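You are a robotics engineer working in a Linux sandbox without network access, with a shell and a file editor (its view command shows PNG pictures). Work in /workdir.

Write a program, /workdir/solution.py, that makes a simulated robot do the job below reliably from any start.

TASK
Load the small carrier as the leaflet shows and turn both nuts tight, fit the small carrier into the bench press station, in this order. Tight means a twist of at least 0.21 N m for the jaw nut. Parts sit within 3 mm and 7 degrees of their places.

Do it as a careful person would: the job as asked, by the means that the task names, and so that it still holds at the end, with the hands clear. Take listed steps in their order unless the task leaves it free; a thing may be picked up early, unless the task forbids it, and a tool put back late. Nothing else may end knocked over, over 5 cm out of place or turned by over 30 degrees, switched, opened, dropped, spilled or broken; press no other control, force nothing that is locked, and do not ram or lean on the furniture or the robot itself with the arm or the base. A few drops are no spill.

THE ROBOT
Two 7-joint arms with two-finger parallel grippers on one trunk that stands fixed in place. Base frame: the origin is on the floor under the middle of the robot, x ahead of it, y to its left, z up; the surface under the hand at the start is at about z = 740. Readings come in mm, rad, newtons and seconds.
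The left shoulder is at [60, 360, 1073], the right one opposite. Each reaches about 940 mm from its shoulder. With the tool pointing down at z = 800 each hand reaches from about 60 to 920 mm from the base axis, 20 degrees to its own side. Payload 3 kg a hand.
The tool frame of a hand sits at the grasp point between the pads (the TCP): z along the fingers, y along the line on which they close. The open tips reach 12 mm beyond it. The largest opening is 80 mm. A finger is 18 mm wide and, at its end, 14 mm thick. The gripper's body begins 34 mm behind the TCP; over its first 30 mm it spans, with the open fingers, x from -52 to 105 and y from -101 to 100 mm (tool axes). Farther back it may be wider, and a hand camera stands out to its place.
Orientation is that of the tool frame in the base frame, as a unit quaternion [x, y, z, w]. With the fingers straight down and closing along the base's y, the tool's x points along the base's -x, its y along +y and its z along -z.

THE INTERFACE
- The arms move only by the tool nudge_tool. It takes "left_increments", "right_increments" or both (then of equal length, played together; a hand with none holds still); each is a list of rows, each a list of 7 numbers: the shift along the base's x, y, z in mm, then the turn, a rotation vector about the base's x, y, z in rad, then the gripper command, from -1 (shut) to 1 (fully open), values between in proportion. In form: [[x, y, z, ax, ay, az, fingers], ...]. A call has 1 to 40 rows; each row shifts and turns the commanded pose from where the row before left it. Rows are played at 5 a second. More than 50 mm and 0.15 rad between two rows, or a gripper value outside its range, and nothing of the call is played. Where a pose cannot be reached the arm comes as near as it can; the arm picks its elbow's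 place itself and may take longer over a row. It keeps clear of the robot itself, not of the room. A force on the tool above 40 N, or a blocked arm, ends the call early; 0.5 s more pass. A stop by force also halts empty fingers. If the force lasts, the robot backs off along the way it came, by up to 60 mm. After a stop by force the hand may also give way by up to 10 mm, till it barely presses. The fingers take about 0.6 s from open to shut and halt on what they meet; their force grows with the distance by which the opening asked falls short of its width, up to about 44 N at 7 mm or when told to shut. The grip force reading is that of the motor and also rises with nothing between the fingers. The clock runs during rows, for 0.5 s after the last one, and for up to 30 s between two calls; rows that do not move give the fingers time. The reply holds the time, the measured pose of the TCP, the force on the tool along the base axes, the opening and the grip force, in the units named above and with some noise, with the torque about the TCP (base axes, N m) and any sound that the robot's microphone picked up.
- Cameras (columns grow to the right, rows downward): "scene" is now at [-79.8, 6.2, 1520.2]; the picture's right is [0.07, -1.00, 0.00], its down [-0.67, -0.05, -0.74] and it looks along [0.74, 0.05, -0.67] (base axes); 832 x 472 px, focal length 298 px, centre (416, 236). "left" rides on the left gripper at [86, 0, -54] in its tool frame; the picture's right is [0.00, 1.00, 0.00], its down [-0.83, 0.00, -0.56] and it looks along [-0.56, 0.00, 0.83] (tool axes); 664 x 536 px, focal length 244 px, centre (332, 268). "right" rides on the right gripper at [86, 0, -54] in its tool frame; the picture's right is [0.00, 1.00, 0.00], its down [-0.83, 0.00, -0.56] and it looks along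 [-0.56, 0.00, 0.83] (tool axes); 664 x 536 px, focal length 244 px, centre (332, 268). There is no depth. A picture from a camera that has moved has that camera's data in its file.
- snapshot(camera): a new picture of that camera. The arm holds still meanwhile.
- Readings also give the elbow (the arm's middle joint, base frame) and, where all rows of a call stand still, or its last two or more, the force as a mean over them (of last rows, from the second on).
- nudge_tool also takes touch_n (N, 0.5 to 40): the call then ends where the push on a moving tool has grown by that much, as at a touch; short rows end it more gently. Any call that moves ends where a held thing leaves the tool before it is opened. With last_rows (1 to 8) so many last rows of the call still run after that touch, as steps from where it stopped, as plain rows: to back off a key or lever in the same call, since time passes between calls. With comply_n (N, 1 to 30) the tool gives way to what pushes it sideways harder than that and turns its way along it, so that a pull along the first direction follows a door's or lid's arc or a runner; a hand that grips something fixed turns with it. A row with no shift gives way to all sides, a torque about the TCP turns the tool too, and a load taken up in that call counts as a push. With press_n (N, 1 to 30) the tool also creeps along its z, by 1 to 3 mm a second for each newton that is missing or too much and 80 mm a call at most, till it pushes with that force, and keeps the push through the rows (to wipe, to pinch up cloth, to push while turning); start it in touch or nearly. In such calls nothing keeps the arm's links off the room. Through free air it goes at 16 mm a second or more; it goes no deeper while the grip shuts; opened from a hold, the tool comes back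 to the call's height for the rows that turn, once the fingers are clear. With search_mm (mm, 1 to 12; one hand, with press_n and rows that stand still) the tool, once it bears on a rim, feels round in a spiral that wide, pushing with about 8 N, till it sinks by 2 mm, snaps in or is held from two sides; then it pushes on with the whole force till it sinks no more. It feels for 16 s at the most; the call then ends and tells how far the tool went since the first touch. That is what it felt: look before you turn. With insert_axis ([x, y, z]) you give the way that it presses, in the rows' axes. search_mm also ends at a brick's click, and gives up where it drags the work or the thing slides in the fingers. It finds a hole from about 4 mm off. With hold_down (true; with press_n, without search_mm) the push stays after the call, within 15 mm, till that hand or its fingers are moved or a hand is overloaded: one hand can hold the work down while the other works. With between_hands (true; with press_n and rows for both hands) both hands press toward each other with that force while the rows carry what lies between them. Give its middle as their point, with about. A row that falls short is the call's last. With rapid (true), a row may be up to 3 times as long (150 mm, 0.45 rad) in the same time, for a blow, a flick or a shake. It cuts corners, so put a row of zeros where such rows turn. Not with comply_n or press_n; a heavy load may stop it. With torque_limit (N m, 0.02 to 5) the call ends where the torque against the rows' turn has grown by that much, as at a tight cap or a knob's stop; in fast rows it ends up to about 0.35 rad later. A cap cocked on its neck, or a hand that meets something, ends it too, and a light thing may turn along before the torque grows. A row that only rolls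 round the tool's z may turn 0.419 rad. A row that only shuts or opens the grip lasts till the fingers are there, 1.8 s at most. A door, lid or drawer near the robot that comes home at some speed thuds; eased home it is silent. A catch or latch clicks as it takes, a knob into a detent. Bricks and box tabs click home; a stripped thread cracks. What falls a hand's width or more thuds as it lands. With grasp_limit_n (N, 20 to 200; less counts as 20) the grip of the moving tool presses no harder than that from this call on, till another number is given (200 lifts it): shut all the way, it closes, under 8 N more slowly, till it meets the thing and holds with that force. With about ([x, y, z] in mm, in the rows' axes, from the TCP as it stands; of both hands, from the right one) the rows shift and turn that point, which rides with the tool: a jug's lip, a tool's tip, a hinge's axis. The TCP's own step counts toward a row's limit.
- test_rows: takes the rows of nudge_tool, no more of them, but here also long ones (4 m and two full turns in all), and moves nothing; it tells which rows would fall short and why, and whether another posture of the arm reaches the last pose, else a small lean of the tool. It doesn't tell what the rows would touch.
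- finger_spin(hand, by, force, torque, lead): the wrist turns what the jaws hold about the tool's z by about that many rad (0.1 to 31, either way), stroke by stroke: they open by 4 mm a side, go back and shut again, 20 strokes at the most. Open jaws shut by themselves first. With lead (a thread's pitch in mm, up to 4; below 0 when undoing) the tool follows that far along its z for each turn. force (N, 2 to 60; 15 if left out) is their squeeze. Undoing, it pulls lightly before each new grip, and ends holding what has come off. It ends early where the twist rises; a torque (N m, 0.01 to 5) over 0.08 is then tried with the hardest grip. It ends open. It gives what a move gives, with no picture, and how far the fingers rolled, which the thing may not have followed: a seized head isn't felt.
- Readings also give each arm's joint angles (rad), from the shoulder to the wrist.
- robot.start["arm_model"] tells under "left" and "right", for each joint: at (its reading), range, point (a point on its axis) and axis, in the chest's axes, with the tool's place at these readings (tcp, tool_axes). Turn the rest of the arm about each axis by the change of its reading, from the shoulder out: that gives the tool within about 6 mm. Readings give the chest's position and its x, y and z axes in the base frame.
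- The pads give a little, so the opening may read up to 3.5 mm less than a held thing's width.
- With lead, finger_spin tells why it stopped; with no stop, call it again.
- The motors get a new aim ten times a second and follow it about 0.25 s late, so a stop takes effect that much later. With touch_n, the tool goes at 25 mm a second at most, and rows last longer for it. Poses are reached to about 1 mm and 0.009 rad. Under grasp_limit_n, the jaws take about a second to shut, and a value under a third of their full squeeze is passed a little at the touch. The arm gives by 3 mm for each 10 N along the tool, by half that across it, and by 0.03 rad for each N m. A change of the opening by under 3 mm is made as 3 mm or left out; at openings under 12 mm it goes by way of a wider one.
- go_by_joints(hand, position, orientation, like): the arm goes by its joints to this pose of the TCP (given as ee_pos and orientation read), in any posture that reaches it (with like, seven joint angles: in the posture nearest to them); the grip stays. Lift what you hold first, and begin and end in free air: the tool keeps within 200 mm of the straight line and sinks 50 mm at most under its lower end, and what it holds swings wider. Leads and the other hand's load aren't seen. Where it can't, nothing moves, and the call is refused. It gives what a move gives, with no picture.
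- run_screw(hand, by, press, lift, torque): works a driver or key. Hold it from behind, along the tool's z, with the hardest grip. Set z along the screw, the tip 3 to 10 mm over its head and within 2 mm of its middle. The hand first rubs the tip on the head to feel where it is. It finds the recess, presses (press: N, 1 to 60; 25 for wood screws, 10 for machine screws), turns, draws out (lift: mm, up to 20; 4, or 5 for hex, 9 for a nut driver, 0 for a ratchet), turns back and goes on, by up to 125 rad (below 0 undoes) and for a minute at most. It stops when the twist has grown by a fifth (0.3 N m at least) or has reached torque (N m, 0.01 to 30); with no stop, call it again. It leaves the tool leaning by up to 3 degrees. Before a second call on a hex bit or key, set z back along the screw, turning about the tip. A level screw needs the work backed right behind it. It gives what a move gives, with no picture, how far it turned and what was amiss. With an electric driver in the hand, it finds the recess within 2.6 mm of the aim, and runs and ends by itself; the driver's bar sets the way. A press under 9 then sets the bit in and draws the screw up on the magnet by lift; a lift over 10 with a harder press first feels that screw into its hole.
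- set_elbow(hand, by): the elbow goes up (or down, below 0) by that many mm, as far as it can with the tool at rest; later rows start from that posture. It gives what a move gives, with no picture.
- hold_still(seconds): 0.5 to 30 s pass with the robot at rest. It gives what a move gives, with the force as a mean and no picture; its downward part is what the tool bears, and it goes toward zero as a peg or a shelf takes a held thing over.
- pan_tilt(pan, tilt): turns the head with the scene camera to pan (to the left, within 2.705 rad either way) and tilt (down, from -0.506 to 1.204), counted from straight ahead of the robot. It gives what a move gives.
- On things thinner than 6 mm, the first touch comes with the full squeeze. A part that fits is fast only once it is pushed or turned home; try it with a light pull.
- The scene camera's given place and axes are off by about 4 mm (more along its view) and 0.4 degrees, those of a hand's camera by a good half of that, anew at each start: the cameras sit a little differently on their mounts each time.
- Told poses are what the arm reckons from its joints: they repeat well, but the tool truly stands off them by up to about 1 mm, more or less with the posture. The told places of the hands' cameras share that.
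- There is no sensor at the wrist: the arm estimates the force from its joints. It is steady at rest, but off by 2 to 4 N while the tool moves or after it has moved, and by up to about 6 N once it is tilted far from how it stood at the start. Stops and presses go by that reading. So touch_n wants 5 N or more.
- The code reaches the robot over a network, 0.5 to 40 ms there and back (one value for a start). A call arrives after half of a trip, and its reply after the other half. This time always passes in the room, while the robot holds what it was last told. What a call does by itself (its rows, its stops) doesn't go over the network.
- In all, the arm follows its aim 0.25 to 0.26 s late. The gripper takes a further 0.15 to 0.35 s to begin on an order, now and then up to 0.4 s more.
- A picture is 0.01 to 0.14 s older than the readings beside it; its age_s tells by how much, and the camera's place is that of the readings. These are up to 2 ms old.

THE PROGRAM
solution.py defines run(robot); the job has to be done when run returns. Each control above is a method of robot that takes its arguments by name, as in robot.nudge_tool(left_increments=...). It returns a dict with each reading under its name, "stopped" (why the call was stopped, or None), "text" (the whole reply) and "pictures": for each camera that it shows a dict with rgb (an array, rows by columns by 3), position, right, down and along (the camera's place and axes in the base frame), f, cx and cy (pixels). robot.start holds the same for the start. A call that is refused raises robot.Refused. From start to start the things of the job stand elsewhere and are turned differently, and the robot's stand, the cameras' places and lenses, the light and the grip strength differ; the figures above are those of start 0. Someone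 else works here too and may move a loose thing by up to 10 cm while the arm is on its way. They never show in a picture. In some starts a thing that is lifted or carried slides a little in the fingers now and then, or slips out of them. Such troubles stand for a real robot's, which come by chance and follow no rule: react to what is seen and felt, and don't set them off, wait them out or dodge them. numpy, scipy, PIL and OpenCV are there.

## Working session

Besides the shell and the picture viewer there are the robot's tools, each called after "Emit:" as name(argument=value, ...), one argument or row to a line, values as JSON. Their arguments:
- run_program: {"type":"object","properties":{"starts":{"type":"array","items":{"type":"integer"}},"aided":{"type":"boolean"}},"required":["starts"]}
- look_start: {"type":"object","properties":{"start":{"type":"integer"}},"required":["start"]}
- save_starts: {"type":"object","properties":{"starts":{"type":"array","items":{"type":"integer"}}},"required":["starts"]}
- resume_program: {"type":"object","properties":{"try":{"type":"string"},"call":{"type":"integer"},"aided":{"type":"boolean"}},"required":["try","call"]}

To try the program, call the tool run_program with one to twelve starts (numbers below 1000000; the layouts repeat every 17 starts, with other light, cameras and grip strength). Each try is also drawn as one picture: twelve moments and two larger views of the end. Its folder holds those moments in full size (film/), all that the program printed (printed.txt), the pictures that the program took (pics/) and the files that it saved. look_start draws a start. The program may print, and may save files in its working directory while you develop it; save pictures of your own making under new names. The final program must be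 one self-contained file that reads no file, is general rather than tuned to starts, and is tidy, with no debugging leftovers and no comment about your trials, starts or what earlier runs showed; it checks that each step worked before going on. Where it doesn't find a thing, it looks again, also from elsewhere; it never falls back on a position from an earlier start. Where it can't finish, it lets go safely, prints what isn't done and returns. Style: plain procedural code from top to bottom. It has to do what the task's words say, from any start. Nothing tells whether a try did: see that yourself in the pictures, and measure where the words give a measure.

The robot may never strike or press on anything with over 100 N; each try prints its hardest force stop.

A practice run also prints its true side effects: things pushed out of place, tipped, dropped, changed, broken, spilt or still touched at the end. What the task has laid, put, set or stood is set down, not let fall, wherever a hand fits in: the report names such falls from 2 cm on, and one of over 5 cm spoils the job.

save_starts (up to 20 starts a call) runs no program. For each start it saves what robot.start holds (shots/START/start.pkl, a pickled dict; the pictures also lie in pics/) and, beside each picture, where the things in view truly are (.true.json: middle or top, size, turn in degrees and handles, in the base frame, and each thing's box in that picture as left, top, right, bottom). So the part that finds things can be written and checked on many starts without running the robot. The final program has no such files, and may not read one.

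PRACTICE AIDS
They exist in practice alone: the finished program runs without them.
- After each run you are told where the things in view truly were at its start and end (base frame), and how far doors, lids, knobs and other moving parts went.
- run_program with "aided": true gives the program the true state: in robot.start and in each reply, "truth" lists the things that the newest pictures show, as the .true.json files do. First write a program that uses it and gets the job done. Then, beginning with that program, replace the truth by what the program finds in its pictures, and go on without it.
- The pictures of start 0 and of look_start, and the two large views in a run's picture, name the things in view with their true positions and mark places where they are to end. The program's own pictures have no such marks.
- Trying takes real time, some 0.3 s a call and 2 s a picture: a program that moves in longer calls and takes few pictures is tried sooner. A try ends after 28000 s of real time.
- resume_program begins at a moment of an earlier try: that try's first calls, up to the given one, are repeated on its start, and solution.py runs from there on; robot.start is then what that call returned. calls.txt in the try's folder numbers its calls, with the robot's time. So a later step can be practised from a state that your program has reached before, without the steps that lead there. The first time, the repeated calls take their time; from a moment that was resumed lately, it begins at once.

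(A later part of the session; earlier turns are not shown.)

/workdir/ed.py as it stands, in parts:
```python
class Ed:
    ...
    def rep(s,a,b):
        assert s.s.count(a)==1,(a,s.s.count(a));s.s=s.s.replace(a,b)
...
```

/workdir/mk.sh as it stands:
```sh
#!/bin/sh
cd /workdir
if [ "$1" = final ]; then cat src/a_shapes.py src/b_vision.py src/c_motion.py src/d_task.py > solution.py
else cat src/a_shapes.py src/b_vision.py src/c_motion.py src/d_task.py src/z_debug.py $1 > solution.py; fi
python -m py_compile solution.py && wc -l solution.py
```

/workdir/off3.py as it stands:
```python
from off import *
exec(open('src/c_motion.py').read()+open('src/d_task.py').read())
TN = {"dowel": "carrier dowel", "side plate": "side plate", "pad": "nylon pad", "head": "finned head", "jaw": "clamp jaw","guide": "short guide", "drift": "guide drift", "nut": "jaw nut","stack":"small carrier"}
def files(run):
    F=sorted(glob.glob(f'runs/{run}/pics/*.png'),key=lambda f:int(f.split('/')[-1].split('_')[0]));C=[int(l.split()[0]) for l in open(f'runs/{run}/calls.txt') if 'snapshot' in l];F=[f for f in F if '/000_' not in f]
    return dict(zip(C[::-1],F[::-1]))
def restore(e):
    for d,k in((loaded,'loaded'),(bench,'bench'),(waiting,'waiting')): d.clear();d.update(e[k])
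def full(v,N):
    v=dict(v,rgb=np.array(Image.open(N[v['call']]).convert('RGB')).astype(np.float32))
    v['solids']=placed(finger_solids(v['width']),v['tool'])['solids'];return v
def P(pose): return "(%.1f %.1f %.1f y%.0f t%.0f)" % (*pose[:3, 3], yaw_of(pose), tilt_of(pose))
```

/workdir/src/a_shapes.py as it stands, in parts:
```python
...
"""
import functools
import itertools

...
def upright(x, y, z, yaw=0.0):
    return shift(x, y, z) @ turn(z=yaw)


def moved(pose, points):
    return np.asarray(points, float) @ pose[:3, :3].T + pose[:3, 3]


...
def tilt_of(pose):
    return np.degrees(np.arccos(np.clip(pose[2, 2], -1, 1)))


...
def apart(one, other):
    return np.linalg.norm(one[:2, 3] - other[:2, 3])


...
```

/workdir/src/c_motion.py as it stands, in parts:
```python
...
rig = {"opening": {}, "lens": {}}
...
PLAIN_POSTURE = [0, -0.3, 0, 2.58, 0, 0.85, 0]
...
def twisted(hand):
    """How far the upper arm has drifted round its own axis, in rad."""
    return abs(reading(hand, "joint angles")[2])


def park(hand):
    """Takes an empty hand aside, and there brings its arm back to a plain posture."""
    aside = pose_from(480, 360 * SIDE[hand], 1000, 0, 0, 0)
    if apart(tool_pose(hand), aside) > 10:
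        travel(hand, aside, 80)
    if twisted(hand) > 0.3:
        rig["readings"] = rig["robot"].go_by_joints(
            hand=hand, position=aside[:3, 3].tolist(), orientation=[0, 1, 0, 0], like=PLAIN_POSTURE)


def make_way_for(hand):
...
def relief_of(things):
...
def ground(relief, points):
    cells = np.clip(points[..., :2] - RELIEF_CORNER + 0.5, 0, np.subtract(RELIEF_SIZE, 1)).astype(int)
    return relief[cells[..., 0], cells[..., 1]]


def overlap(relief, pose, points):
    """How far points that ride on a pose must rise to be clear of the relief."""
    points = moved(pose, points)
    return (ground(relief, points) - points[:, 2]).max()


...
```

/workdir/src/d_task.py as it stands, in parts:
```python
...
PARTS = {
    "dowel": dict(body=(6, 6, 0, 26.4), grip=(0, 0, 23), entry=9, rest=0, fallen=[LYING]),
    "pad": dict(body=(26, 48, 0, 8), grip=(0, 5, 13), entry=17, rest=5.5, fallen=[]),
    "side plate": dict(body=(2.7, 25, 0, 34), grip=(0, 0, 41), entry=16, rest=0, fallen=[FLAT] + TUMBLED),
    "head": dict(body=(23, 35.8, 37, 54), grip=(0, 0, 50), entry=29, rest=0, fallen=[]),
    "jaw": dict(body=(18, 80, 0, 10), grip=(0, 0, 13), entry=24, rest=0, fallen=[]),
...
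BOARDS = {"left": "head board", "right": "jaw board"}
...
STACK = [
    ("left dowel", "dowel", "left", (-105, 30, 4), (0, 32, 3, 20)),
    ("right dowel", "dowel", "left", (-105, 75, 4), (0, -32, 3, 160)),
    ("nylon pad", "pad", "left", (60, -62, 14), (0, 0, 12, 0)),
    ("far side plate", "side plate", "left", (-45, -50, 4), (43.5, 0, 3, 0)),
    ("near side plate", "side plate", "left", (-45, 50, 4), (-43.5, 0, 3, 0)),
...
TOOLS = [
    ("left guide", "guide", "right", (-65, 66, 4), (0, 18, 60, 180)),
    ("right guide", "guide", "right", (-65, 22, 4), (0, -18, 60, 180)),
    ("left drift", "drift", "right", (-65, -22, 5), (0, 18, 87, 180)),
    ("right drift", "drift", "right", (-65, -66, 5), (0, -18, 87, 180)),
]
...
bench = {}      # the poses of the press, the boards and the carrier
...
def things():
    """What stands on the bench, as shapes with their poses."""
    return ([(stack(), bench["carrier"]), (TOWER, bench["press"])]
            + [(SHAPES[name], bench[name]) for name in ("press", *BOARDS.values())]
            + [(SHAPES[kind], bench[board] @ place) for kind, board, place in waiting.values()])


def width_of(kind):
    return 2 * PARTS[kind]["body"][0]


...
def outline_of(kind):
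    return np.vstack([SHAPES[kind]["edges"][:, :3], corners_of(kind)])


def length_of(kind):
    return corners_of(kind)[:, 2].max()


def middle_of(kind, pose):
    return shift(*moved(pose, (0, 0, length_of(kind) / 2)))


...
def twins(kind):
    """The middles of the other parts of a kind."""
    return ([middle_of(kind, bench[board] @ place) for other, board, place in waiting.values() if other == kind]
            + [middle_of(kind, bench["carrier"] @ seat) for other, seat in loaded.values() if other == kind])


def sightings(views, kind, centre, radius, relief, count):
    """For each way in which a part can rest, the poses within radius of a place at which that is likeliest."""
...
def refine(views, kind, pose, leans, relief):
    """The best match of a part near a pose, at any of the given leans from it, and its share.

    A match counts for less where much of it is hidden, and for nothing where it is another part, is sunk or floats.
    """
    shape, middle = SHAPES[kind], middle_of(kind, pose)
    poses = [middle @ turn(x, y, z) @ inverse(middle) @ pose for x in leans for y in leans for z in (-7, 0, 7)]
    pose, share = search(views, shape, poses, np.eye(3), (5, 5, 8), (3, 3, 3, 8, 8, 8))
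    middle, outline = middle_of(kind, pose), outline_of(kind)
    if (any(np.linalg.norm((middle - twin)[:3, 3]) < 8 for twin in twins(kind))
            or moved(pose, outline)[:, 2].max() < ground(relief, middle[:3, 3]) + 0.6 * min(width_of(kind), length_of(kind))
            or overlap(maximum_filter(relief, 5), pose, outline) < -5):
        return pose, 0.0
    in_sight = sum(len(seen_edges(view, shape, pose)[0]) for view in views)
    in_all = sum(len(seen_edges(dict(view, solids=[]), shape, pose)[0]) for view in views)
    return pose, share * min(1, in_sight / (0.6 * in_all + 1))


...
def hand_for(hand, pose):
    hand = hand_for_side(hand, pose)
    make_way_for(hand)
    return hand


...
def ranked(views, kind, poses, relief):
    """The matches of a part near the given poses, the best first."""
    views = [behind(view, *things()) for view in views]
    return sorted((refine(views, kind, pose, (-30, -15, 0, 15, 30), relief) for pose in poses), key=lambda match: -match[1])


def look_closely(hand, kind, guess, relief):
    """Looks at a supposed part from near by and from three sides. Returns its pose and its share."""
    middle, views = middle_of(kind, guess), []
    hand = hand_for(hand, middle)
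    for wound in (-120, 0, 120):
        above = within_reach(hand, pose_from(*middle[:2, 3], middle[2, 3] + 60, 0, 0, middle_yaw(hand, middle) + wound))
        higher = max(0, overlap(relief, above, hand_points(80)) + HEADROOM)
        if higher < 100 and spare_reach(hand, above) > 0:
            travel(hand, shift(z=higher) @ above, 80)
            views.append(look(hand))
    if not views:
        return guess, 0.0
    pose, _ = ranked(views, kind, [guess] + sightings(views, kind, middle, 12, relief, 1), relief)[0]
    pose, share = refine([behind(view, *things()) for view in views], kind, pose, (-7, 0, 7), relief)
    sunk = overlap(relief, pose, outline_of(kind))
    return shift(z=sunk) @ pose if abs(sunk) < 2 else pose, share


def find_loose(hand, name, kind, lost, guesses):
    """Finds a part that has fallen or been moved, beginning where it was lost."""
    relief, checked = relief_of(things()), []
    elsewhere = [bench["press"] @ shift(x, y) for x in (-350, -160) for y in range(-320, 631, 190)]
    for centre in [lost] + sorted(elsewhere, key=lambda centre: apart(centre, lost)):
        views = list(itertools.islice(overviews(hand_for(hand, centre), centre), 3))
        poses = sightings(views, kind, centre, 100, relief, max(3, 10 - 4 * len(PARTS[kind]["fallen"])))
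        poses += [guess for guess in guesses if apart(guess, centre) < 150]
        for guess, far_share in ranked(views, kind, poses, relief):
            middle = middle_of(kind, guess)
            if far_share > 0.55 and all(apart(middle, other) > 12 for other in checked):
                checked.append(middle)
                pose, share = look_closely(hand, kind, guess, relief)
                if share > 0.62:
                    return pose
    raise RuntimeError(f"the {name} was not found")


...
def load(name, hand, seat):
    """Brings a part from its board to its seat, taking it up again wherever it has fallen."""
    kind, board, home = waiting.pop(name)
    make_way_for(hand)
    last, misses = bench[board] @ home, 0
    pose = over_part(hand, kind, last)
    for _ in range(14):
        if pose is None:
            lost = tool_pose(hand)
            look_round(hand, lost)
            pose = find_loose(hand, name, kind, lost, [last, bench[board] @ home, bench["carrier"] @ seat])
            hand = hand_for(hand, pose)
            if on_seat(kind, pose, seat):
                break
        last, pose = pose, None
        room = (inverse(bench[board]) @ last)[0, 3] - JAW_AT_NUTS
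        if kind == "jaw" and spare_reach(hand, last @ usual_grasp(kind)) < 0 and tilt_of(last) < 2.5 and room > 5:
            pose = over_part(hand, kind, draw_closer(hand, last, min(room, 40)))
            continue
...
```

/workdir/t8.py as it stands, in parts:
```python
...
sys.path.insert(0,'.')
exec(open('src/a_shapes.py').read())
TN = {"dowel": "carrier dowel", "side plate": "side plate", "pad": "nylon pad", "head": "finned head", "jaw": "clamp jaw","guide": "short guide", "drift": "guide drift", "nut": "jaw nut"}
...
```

```bash
cd /workdir && cat ed.py && cp -r src old/src_v3 && python - <<'E'
from ed import Ed
with Ed('src/d_task.py') as e:
    e.rep('''def look_closely(hand, kind, guess, relief):
    """Looks at a supposed part from near by and from three sides. Returns its pose and its share."""
    middle, views = middle_of(kind, guess), []
    hand = hand_for(hand, middle)
''','''def look_closely(hand, kind, middle, guesses, relief):
    """Looks at a supposed part from near by and from three sides. Returns its pose and its share."""
    hand, views = hand_for(hand, middle), []
''')
    e.rep('''    if not views:
        return guess, 0.0
    pose, _ = ranked(views, kind, [guess] + sightings(views, kind, middle, 12, relief, 1), relief)[0]
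''','''    if not views:
        return middle, 0.0
    poses = [guess for guess in guesses if apart(guess, middle) < 25] + sightings(views, kind, middle, 12, relief, 1)
    pose, _ = ranked(views, kind, poses, relief)[0]
''')
    e.rep('''def find_loose(hand, name, kind, lost, guesses):
    """Finds a part that has fallen or been moved, beginning where it was lost."""
    relief, checked = relief_of(things()), []
''','''def find_loose(hand, name, kind, lost, last):
    """Finds a part that has fallen or been moved, beginning where it was lost."""
    relief, checked = relief_of(things()), []
    guesses = [last] + [pose for _, other, owner, home, seat in STACK + TOOLS if other == kind
                        for pose in (bench[BOARDS[owner]] @ upright(*home), bench["carrier"] @ upright(*seat))]
''')
    e.rep('''pose, share = look_closely(hand, kind, guess, relief)''','''pose, share = look_closely(hand, kind, middle, [guess] + guesses, relief)''')
    e.rep('''pose = find_loose(hand, name, kind, lost, [last, bench[board] @ home, bench["carrier"] @ seat])''','''pose = find_loose(hand, name, kind, lost, last)''')
with Ed('src/c_motion.py') as e:
    e.rep('''    if twisted(hand) > 0.3:
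        rig["readings"] = rig["robot"].go_by_joints(
            hand=hand, position=aside[:3, 3].tolist(), orientation=[0, 1, 0, 0], like=PLAIN_POSTURE)
''','''    if twisted(hand) > 0.3:
        with contextlib.suppress(rig["robot"].Refused):
            rig["readings"] = rig["robot"].go_by_joints(
                hand=hand, position=aside[:3, 3].tolist(), orientation=[0, 1, 0, 0], like=PLAIN_POSTURE)
''')
with Ed('src/a_shapes.py') as e:
    e.rep('import functools\n','import contextlib\nimport functools\n')
E
cat > u9.py <<'E'
from off3 import *
import sys
cases=[(r[5:],i) for r in sorted(glob.glob(sys.argv[2])) for i,g in enumerate(pickle.load(open(r+'/log.pkl','rb'))[2] or [])]
for run,i in cases[int(sys.argv[1])::2]:
    G=pickle.load(open(f'runs/{run}/log.pkl','rb'))[2];N=files(run);g=G[i];restore(g);kind=g['kind'];rad=g.get('radius',100)
    if len(sys.argv)>3 and kind not in sys.argv[3]: continue
    views=[full(v,N) for v in g['views']];relief=relief_of(things());t0=time.time()
    poses=sightings(views,kind,g['centre'],rad,relief,1 if rad<50 else max(3, 10 - 4 * len(PARTS[kind]["fallen"])))
    guesses = [pose for _, other, owner, home, seat in STACK + TOOLS if other == kind for pose in (bench[BOARDS[owner]] @ upright(*home), bench["carrier"] @ upright(*seat))]
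    poses+=[q for q in guesses if apart(q,g['centre'])<(25 if rad<50 else 150)]
    T=[t for t in g['truth'] if t['name']==TN[kind]];shown=[];txt=''
    for p,s in ranked(views,kind,poses,relief):
        m=middle_of(kind,p)[:3,3]
        if s<0.5 or any(np.linalg.norm(m-o)<12 for o in shown): continue
        shown.append(m);t=min(T,key=lambda t:np.linalg.norm(m-t['centre']));d=np.linalg.norm(m-t['centre'])
        txt+=' | %.2f t%.0f '%(s,tilt_of(p))+('TRUE %.1f t%d'%(d,t['tilt']) if d<8 else 'false')
    print(run,g['call'],kind,rad,'%.0fs'%(time.time()-t0),txt,flush=True)
E
(python u9.py 0 'runs/029_start5' "nut guide drift" & python u9.py 1 'runs/029_start5' "nut guide drift"; wait)
```

```text
class Ed:
    def __init__(s,f): s.f=f;s.s=open(f).read()
    def swap(s,a,b,new):
        i=s.s.index(a);j=s.s.index(b,i);s.s=s.s[:i]+new+s.s[j:]
    def rep(s,a,b):
        assert s.s.count(a)==1,(a,s.s.count(a));s.s=s.s.replace(a,b)
    def __enter__(s): return s
    def __exit__(s,t,*a):
        if t is None: open(s.f,'w').write(s.s)
029_start5 354 nut 12 8s  | 0.72 t179 TRUE 4.8 t0
029_start5 390 nut 12 7s  | 0.92 t2 TRUE 1.1 t0
029_start5 444 nut 12 7s  | 0.91 t0 TRUE 1.6 t0
029_start5 345 nut 100 25s  | 0.87 t32 TRUE 4.8 t0
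029_start5 713 guide 12 4s  | 0.85 t1 TRUE 1.3 t0
029_start5 767 guide 12 4s  | 0.92 t0 TRUE 1.1 t0
029_start5 821 drift 12 5s  | 0.80 t89 TRUE 1.2 t90
029_start5 852 drift 12 5s  | 0.79 t90 TRUE 1.3 t90
029_start5 888 drift 12 6s  | 0.85 t89 TRUE 1.0 t90
029_start5 381 nut 100 24s  | 0.99 t0 TRUE 2.9 t0
029_start5 938 drift 12 7s  | 0.92 t1 TRUE 0.9 t0 | 0.78 t179 false
029_start5 435 nut 100 25s  | 0.99 t1 TRUE 3.0 t0 | 0.54 t34 false
029_start5 704 guide 100 14s  | 0.85 t2 TRUE 2.5 t0 | 0.62 t70 false
029_start5 758 guide 100 15s  | 0.89 t1 TRUE 2.5 t0 | 0.76 t62 false
029_start5 812 drift 100 16s  | 0.84 t89 TRUE 2.9 t90 | 0.71 t86 false
029_start5 843 drift 100 17s  | 0.90 t89 TRUE 3.3 t90 | 0.80 t91 false | 0.73 t144 false | 0.58 t22 false | 0.50 t45 false
029_start5 879 drift 100 16s  | 0.91 t92 TRUE 2.4 t90 | 0.77 t90 false | 0.74 t140 false
029_start5 929 drift 100 16s  | 0.97 t3 TRUE 2.4 t0 | 0.84 t179 false
```

```bash
cd /workdir && cat off.py; ./pl.sh 029_start5 325 400; cat > u10.py <<'E'
from off3 import *
run='029_start5'
G=pickle.load(open(f'runs/{run}/log.pkl','rb'))[2];N=files(run);g=[g for g in G if g['call']==354][0];restore(g);kind='nut'
views=[full(v,N) for v in g['views']];relief=relief_of(things())
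print([ (t['centre'],t['tilt'],t['foot_top_z']) for t in g['truth'] if t['name']=='jaw nut'])
guesses = [pose for _, other, owner, home, seat in STACK + TOOLS if other == kind for pose in (bench[BOARDS[owner]] @ upright(*home),)]
for q in guesses: print(P(q))
for p,s in ranked(views,kind,guesses,relief): print(P(p),s)
for v in views: print(N[v['call']])
E
python u10.py
```

```text
import glob,json,pickle,time
from PIL import Image
exec(open('src/a_shapes.py').read()+open('src/b_vision.py').read())
np.set_printoptions(precision=2,suppress=True,linewidth=170)
def loadview(f,lens=None,opening=80,solids=()):
    c=json.load(open(f.replace('.png','.json')));T=np.eye(4)
    T[:3,:3]=Rotation.from_matrix(np.stack([c['right'],c['down'],c['along']],1)).as_matrix();T[:3,3]=c['position']
    tool=T@inverse(LENS)
    return dict(rgb=np.array(Image.open(f).convert('RGB')).astype(np.float32),f=c['f'],centre=np.array([c['cx'],c['cy']]),tool=tool,camera=tool@(LENS if lens is None else lens),solids=placed(finger_solids(opening),tool)['solids']+list(solids))
def overlay(view,shape,pose,size=330,g=0.7):
    l,p,n=seen_edges(view,shape,pose);uv=pixels(view,p);k=in_picture(view,uv);uv=uv[k];n=n[k]
    if len(uv)==0: return np.zeros((size,size,3),np.uint8)
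    off,cl=edge_offsets(view,uv,n,2)
    c=(uv.min(0)+uv.max(0))/2;half=(uv.max(0)-uv.min(0)).max()/2*1.08+8;s=size/2/half
    M=np.array([[-s,0,size/2-0.5+s*(c[0]-0.5)],[0,-s,size/2-0.5+s*(c[1]-0.5)]])
    im=cv2.warpAffine((255*(view['rgb']/255)**g).astype(np.uint8),M,(size,size),flags=cv2.INTER_CUBIC)
    for a,o,q in zip(uv,off,cl):
        x=M@[a[0]-.5,a[1]-.5,1];cv2.circle(im,(int(round(x[0])),int(round(x[1]))),1,(0,255,0) if abs(o)<1 and q>.25 else (255,0,0),-1)
    return im
def tile(ims,cols,out='pics/a.png'):
    h=max(i.shape[0] for i in ims);w=max(i.shape[1] for i in ims)
    W=np.zeros((h*((len(ims)+cols-1)//cols),w*cols,3),np.uint8)
    for k,i in enumerate(ims):W[k//cols*h:k//cols*h+i.shape[0],k%cols*w:k%cols*w+i.shape[1]]=i
    Image.fromarray(W).save(out)
def truths(st):
    out=[]
    for f in glob.glob(f'shots/{st%17}/pics/*.true.json'):
        for t in json.load(open(f))['things']:
            if not any(o['name']==t['name'] and o.get('centre')==t.get('centre') for o in out): out.append(t)
    return out
 582.8 c327 r pick {'touch_n': 8} [ 731.4 -184.9 771.2] F [3.2, 1.5, -1.2] Tz 0.13 w 39.8 0.1
 584.3 c328 r pick {} [ 731.4 -185. 771.1] F [3.8, 1.3, -1.2] Tz 0.18 w 29.2 35.3
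 587.6 c330 !! INJECTED DROP nut [731.3, -184.8, 789.4]
 589.6 c332 == put_on_bench right
 595.9 c336 == find_loose right left nut
 603.8 c345 truly [([701.0, -109.0, 765.0], 23.0, 0, [758.0, 773.0]), ([732.0, -183.0, 765.0], 23.0, 0, [758.0, 773.0])]
 642.2 c354 refine 3 nut (731.8 -183.6 769.6 y-14.7 t179.6) share 0.72 | true-est [0.2 0.6] z [758.0, 773.0] yaw 23.0 tilt 0
 642.2 c354 grasp [ 734.2 -190.6 772.9 49.2 16.9 -70.8] in part [3.2 6.6 5.7] z [-0.3 -0.7 0.6] y [ 0.9 -0.4 0. ] w 30
 661.3 c357 r pick {'touch_n': 8} [ 734.2 -190.4 773.2] F [0.6, 0.5, -2.4] Tz 0.05 w 40.0 0.0
 662.6 c358 r pick {} [ 734.3 -190.7 773.3] F [-0.7, 0.5, -0.9] Tz -0.13 w 28.8 35.3
 662.6 c358 == put_on_bench right
 669.0 c363 #363 see_hold nut (577.4 -287.0 768.9 y30.3 t90.0) share 0.51 | true-est [ 6.6 -11. ] z [754.0, 784.0] yaw 236.0 tilt 90
 669.0 c363 #363 see_hold nut (578.0 -287.7 765.8 y29.1 t71.5) share 0.67 | true-est [ 6. -10.3] z [754.0, 784.0] yaw 236.0 tilt 90
 671.8 c366 sunk err [ 0. -1.2 -0.4 0.1 0. 0.2]
 672.9 c367 r let_go {'touch_n': 6} [ 580.6 -294.9 764.4] F [1.0, 0.4, 0.2] Tz 0.02 w 28.8 35.1 TOUCH
 674.1 c368 r let_go {} [ 580.6 -295. 764.4] F [1.1, 0.6, 0.1] Tz 0.01 w 38.9 0.2
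 679.6 c372 == find_loose right left nut
 688.3 c381 truly [([701.0, -109.0, 765.0], 23.0, 0, [758.0, 773.0]), ([595.0, -315.0, 747.0], 32.0, 0, [740.0, 755.0])]
 726.4 c390 refine 3 nut (594.5 -315.7 746.3 y-162.9 t1.6) share 0.93 | true-est [0.5 0.7] z [740.0, 755.0] yaw 32.0 tilt 0
 739.4 c393 r pick {'touch_n': 8} [ 594.3 -315.6 753.9] F [2.2, 0.0, -1.0] Tz 0.08 w 40.0 0.0
 740.7 c394 r pick {} [ 594.3 -315.7 753.9] F [2.2, -0.2, -1.0] Tz 0.09 w 28.5 35.4
 749.2 c399 #399 see_hold nut (640.2 152.8 848.7 y-180.0 t0.5) share 0.92 | true-est [-0.2 1.2] z [849.0, 864.0] yaw 15.0 tilt 0
 749.2 c399 #399 see_hold nut (640.2 153.5 848.3 y-180.0 t0.2) share 0.91 | true-est [-0.2 0.5] z [849.0, 864.0] yaw 15.0 tilt 0
 749.2 c399 #399 follow_carrier stack (639.9 86.9 739.9 y0.2 t0.1) share 0.85 | true-est [-0.3 1.3] z [740.0, 838.0] yaw 1.0 tilt 0
Stopped: the carrier does not go home in the press. Not done: fitting into the press.
[([701.0, -109.0, 765.0], 0, [758.0, 773.0]), ([732.0, -183.0, 765.0], 0, [758.0, 773.0])]
(729.2 -185.0 758.0 y23 t0)
(698.4 -111.1 758.0 y23 t0)
(731.9 -183.7 756.9 y23 t1) 0.0
(701.7 -109.3 756.3 y23 t5) 0.0
runs/029_start5/pics/390_right.png
runs/029_start5/pics/393_right.png
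runs/029_start5/pics/396_right.png
```

```bash
cd /workdir && python - <<'E'
from ed import Ed
with Ed('src/d_task.py') as e:
    e.rep('''    middle, outline = middle_of(kind, pose), outline_of(kind)
    if (any(np.linalg.norm((middle - twin)[:3, 3]) < 8 for twin in twins(kind))
            or moved(pose, outline)[:, 2].max() < ground(relief, middle[:3, 3]) + 0.6 * min(width_of(kind), length_of(kind))
            or overlap(maximum_filter(relief, 5), pose, outline) < -5):
        return pose, 0.0
''','''    outline = moved(pose, outline_of(kind))
    other = any(np.linalg.norm((middle_of(kind, pose) - twin)[:3, 3]) < 8 for twin in twins(kind))
    sunk = outline[:, 2].max() < np.median(ground(relief, outline)) + 0.6 * min(width_of(kind), length_of(kind))
    if other or sunk or overlap(maximum_filter(relief, 5), pose, outline_of(kind)) < -5:
        return pose, 0.0
''')
E
python u10.py; (python u9.py 0 'runs/02[79]_start*' & python u9.py 1 'runs/02[79]_start*'; wait) | sort -k1,1 -k2,2n
```

```text
[([701.0, -109.0, 765.0], 0, [758.0, 773.0]), ([732.0, -183.0, 765.0], 0, [758.0, 773.0])]
(729.2 -185.0 758.0 y23 t0)
(698.4 -111.1 758.0 y23 t0)
(731.9 -183.7 756.9 y23 t1) 0.9174633063234761
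(701.7 -109.3 756.3 y23 t5) 0.0
runs/029_start5/pics/390_right.png
runs/029_start5/pics/393_right.png
runs/029_start5/pics/396_right.png
Still running in the background as job /tmp/bash_jobs.1000/f692cad296f8 (pid 6384).
```

```bash
cat /tmp/bash_jobs.1000/f692cad296f8/stdout | tail -n +9 | cut -c1-170; cat /tmp/bash_jobs.1000/f692cad296f8/stderr
```

```text
027_start1 54 dowel 100 12s  | 0.64 t92 TRUE 1.7 t90
027_start1 91 dowel 100 12s  | 0.64 t91 TRUE 1.2 t90 | 0.50 t33 false
027_start1 139 dowel 100 12s  | 0.66 t91 TRUE 3.1 t90
027_start1 176 dowel 100 12s  | 0.65 t115 TRUE 3.9 t90
027_start1 203 dowel 100 12s  | 0.69 t88 TRUE 1.9 t90 | 0.54 t92 false
027_start1 231 dowel 100 11s  | 0.66 t86 TRUE 1.2 t90 | 0.63 t133 false | 0.56 t40 false
027_start1 270 dowel 100 12s  | 0.64 t118 TRUE 2.0 t90 | 0.50 t41 false | 0.50 t31 false
027_start1 288 dowel 100 12s  | 0.67 t83 TRUE 1.3 t90 | 0.53 t40 false
027_start1 316 dowel 100 12s  | 0.64 t112 TRUE 4.0 t90 | 0.53 t30 false
027_start1 334 dowel 100 12s  | 0.67 t87 TRUE 0.9 t90 | 0.51 t51 false | 0.51 t53 false
027_start1 362 dowel 100 12s  | 0.65 t86 TRUE 3.1 t90 | 0.51 t45 false
027_start1 419 dowel 100 12s  | 0.67 t126 TRUE 6.5 t90 | 0.60 t55 false
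027_start1 446 dowel 100 12s  | 0.68 t94 TRUE 1.3 t90
027_start1 471 dowel 100 12s  | 0.68 t90 TRUE 1.7 t90 | 0.63 t53 false | 0.54 t57 false | 0.51 t41 false
027_start1 507 dowel 100 11s  | 0.70 t91 TRUE 1.0 t90 | 0.58 t118 false
027_start1 543 dowel 100 11s  | 0.85 t2 TRUE 0.5 t0
027_start1 594 dowel 100 13s  | 0.66 t125 false | 0.64 t96 TRUE 5.3 t90 | 0.59 t27 false | 0.53 t3 false | 0.50 t53 false
027_start1 639 dowel 100 11s  | 0.72 t94 TRUE 0.7 t90
027_start1 664 dowel 100 12s  | 0.69 t101 TRUE 1.1 t90
027_start1 689 dowel 100 11s  | 0.71 t95 TRUE 1.5 t90 | 0.50 t1 false
027_start1 725 dowel 100 11s  | 0.73 t96 TRUE 2.0 t90
027_start1 750 dowel 100 11s  | 0.71 t88 TRUE 1.9 t90 | 0.58 t46 false
027_start1 786 dowel 100 12s  | 0.81 t2 TRUE 0.2 t180 | 0.61 t130 false | 0.54 t76 false
027_start1 884 side plate 100 27s  | 0.80 t1 TRUE 0.7 t0 | 0.80 t91 false | 0.78 t100 false | 0.62 t175 false | 0.56 t43 false | 0.54 t139 false | 0.52 t44 false | 0.51 t
027_start1 999 nut 100 27s  | 0.98 t1 TRUE 1.4 t0
027_start1 1270 guide 100 15s  | 0.81 t1 TRUE 1.7 t0 | 0.60 t31 false | 0.50 t58 false
027_start1 1314 guide 100 15s  | 0.73 t6 TRUE 4.3 t0
027_start1 1368 drift 100 15s  | 0.57 t113 false | 0.55 t154 false | 0.55 t137 false | 0.53 t24 false | 0.53 t29 false
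027_start1 1386 drift 100 17s  | 0.57 t162 false
027_start1 1404 drift 100 14s  | 0.52 t6 false | 0.51 t146 false
027_start1 1440 drift 100 14s  | 0.67 t158 false | 0.63 t108 false
027_start36 75 dowel 100 14s  | 0.84 t1 TRUE 1.2 t0
027_start36 129 pad 100 15s  | 0.97 t1 TRUE 1.4 t0
027_start36 184 side plate 100 27s  | 0.68 t15 TRUE 2.4 t18 | 0.63 t32 false | 0.51 t44 false
027_start36 238 side plate 100 26s  | 0.85 t73 TRUE 1.2 t72 | 0.63 t21 false | 0.54 t51 false
027_start36 274 side plate 100 27s  | 0.83 t73 TRUE 1.2 t72 | 0.52 t51 false
027_start36 301 side plate 100 24s  | 0.84 t92 false | 0.58 t119 false | 0.53 t174 false | 0.50 t112 false
027_start36 310 side plate 100 27s  | 0.81 t100 false | 0.66 t153 false | 0.53 t46 false
027_start36 346 side plate 100 27s  | 0.69 t133 false | 0.52 t105 false
027_start36 364 side plate 100 25s  | 0.55 t92 false | 0.54 t164 false | 0.51 t164 false
029_start36 74 dowel 100 15s  | 0.84 t10 TRUE 3.1 t0 | 0.53 t96 false
029_start36 83 dowel 12 3s  | 0.84 t0 TRUE 0.9 t0
029_start36 129 pad 100 16s  | 0.97 t1 TRUE 1.2 t0
029_start36 138 pad 12 2s  | 0.96 t0 TRUE 0.4 t0
029_start36 184 side plate 100 27s  | 0.83 t16 TRUE 1.5 t17 | 0.64 t33 false | 0.61 t102 false | 0.53 t147 false
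029_start36 193 side plate 12 10s  | 0.85 t17 TRUE 0.9 t17
029_start36 238 side plate 100 28s  | 0.77 t97 TRUE 1.0 t95
029_start36 247 side plate 12 9s 
029_start36 277 side plate 100 26s  | 0.88 t90 TRUE 1.7 t90 | 0.52 t22 false | 0.52 t88 false
029_start36 286 side plate 12 9s  | 0.89 t90 TRUE 1.0 t90
029_start5 50 dowel 100 12s  | 0.91 t7 TRUE 2.7 t0 | 0.63 t107 false
029_start5 59 dowel 12 4s  | 0.88 t1 TRUE 1.3 t0
029_start5 100 dowel 100 13s  | 0.92 t4 TRUE 1.4 t0
029_start5 109 dowel 12 4s  | 0.91 t0 TRUE 1.4 t0
029_start5 151 pad 100 16s  | 0.97 t1 TRUE 2.8 t0
029_start5 160 pad 12 2s  | 0.96 t0 TRUE 1.5 t0
029_start5 203 side plate 100 26s  | 0.87 t0 TRUE 2.6 t0 | 0.75 t177 false | 0.68 t149 false | 0.60 t17 false | 0.54 t92 false | 0.53 t63 false | 0.53 t62 false
029_start5 212 side plate 12 8s  | 0.87 t0 TRUE 1.2 t0
029_start5 274 head 100 20s  | 0.90 t0 TRUE 2.4 t0
029_start5 283 head 12 2s  | 0.83 t0 TRUE 1.9 t0
029_start5 345 nut 100 25s  | 0.98 t1 TRUE 2.4 t0
029_start5 354 nut 12 9s  | 0.92 t1 TRUE 1.1 t0
029_start5 381 nut 100 24s  | 0.99 t0 TRUE 2.9 t0
029_start5 390 nut 12 8s  | 0.92 t2 TRUE 1.1 t0
029_start5 435 nut 100 27s  | 0.99 t1 TRUE 3.0 t0 | 0.77 t107 false | 0.54 t34 false
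029_start5 444 nut 12 8s  | 0.91 t0 TRUE 1.6 t0
029_start5 704 guide 100 15s  | 0.85 t2 TRUE 2.5 t0 | 0.62 t70 false
029_start5 713 guide 12 4s  | 0.85 t1 TRUE 1.3 t0
029_start5 758 guide 100 15s  | 0.89 t1 TRUE 2.5 t0
029_start5 767 guide 12 4s  | 0.92 t0 TRUE 1.1 t0
029_start5 812 drift 100 17s  | 0.84 t89 TRUE 2.9 t90 | 0.71 t86 false | 0.61 t10 false
029_start5 821 drift 12 6s  | 0.80 t89 TRUE 1.2 t90
029_start5 843 drift 100 19s  | 0.90 t89 TRUE 3.3 t90 | 0.80 t91 false | 0.73 t144 false | 0.58 t22 false | 0.50 t45 false
029_start5 852 drift 12 6s  | 0.79 t90 TRUE 1.3 t90
029_start5 879 drift 100 18s  | 0.91 t92 TRUE 2.4 t90 | 0.77 t90 false | 0.74 t140 false
029_start5 888 drift 12 6s  | 0.85 t89 TRUE 1.0 t90
029_start5 929 drift 100 18s  | 0.97 t3 TRUE 2.4 t0 | 0.84 t179 false
029_start5 938 drift 12 8s  | 0.92 t1 TRUE 0.9 t0 | 0.78 t179 false
```

```bash
cd /workdir && ./pl.sh 029_start36 225 300 | cut -c1-200; ./mk.sh
```

```text
 410.4 c229 == find_loose left near side plate
 419.2 c238 truly [([600.0, 171.0, 754.0], -14.0, 95, [741.0, 768.0]), ([684.0, 90.0, 766.0], 0.0, 0, [743.0, 789.0])]
 460.5 c247 refine 3 side plate (600.1 171.1 754.3 y-169.9 t94.9) share 0.89 | true-est [-0.1 -0.1] z [741.0, 768.0] yaw -14.0 tilt 95
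 460.5 c247 grasp [604. 191.7 758.1 -18.6 -1. 77.6] in part [-11.3 -18. 23. ] z [ 1. -0.1 0. ] y [0. 0. 1.] w 46.0
 472.0 c250 l pick {'touch_n': 8} [604. 191.6 758. ] F [-0.8, -0.7, 1.8] Tz 0.33 w 55.7 0.1
 473.8 c251 l pick {} [603.8 192. 757.9] F [-0.9, 0.1, 0.9] Tz 0.28 w 44.8 41.0
 473.8 c251 == put_on_bench left
 484.5 c256 #256 see_hold side plate (740.8 294.5 770.6 y-89.2 t89.9) share 0.95 | true-est [ 0.2 -23.5] z [768.0, 774.0] yaw 90.0 tilt 90
 484.5 c256 #256 see_hold side plate (740.8 294.5 770.7 y-89.0 t89.8) share 0.95 | true-est [ 0.2 -23.5] z [768.0, 774.0] yaw 90.0 tilt 90
 487.3 c259 sunk err [-0.1 -0.1 -0.6 -0.4 0.1 0.2]
 488.8 c260 l let_go {'touch_n': 6} [722.7 270.9 767.9] F [-1.8, -0.1, 0.1] Tz 0.19 w 44.8 40.8 TOUCH
 490.1 c261 l let_go {} [722.7 270.9 767.9] F [-2.1, 0.1, 0.4] Tz 0.19 w 55.0 0.1
 503.9 c268 == find_loose left near side plate
 511.9 c277 truly [([741.0, 270.0, 756.0], 90.0, 90, [754.0, 759.0]), ([684.0, 90.0, 766.0], 0.0, 0, [743.0, 789.0])]
 553.2 c286 refine 3 side plate (740.7 270.8 756.4 y-89.3 t90.0) share 0.89 | true-est [ 0.3 -0.8] z [754.0, 759.0] yaw 90.0 tilt 90
 553.2 c286 grasp [740.7 269.4 768.8 52. 0.5 -89.3] in part [-12.1 -0. 24.4] z [ 0.6 -0. -0.8] y [-0. 1. -0.] w 50
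 568.6 c289 l pick {'touch_n': 8} [741.4 269.6 768.8] F [-0.8, 0.2, -2.1] Tz 0.23 w 59.8 0.0
 570.4 c290 l pick {} [741.3 269.6 768.8] F [-1.0, -0.2, -1.9] Tz 0.2 w 49.3 41.2
 570.4 c290 == put_on_bench left
Stopped: row 1 steps farther than a row can; nothing moved. Not done: loading the stack, tightening the nuts, loading the guides and drifts, fitting into the press.
 572.6 c291 == wind_up
 579.1 c292 l let_go {'touch_n': 6} [741.2 269.5 768.8] F [-2.1, -1.6, -2.1] Tz -0.07 w 49.3 41.0 TOUCH
 580.4 c293 l let_go {} [741.3 269.5 768.8] F [-2.0, -2.0, -2.2] Tz -0.05 w 59.2 0.1
 586.2 c295 RETURNED
1670 solution.py
```

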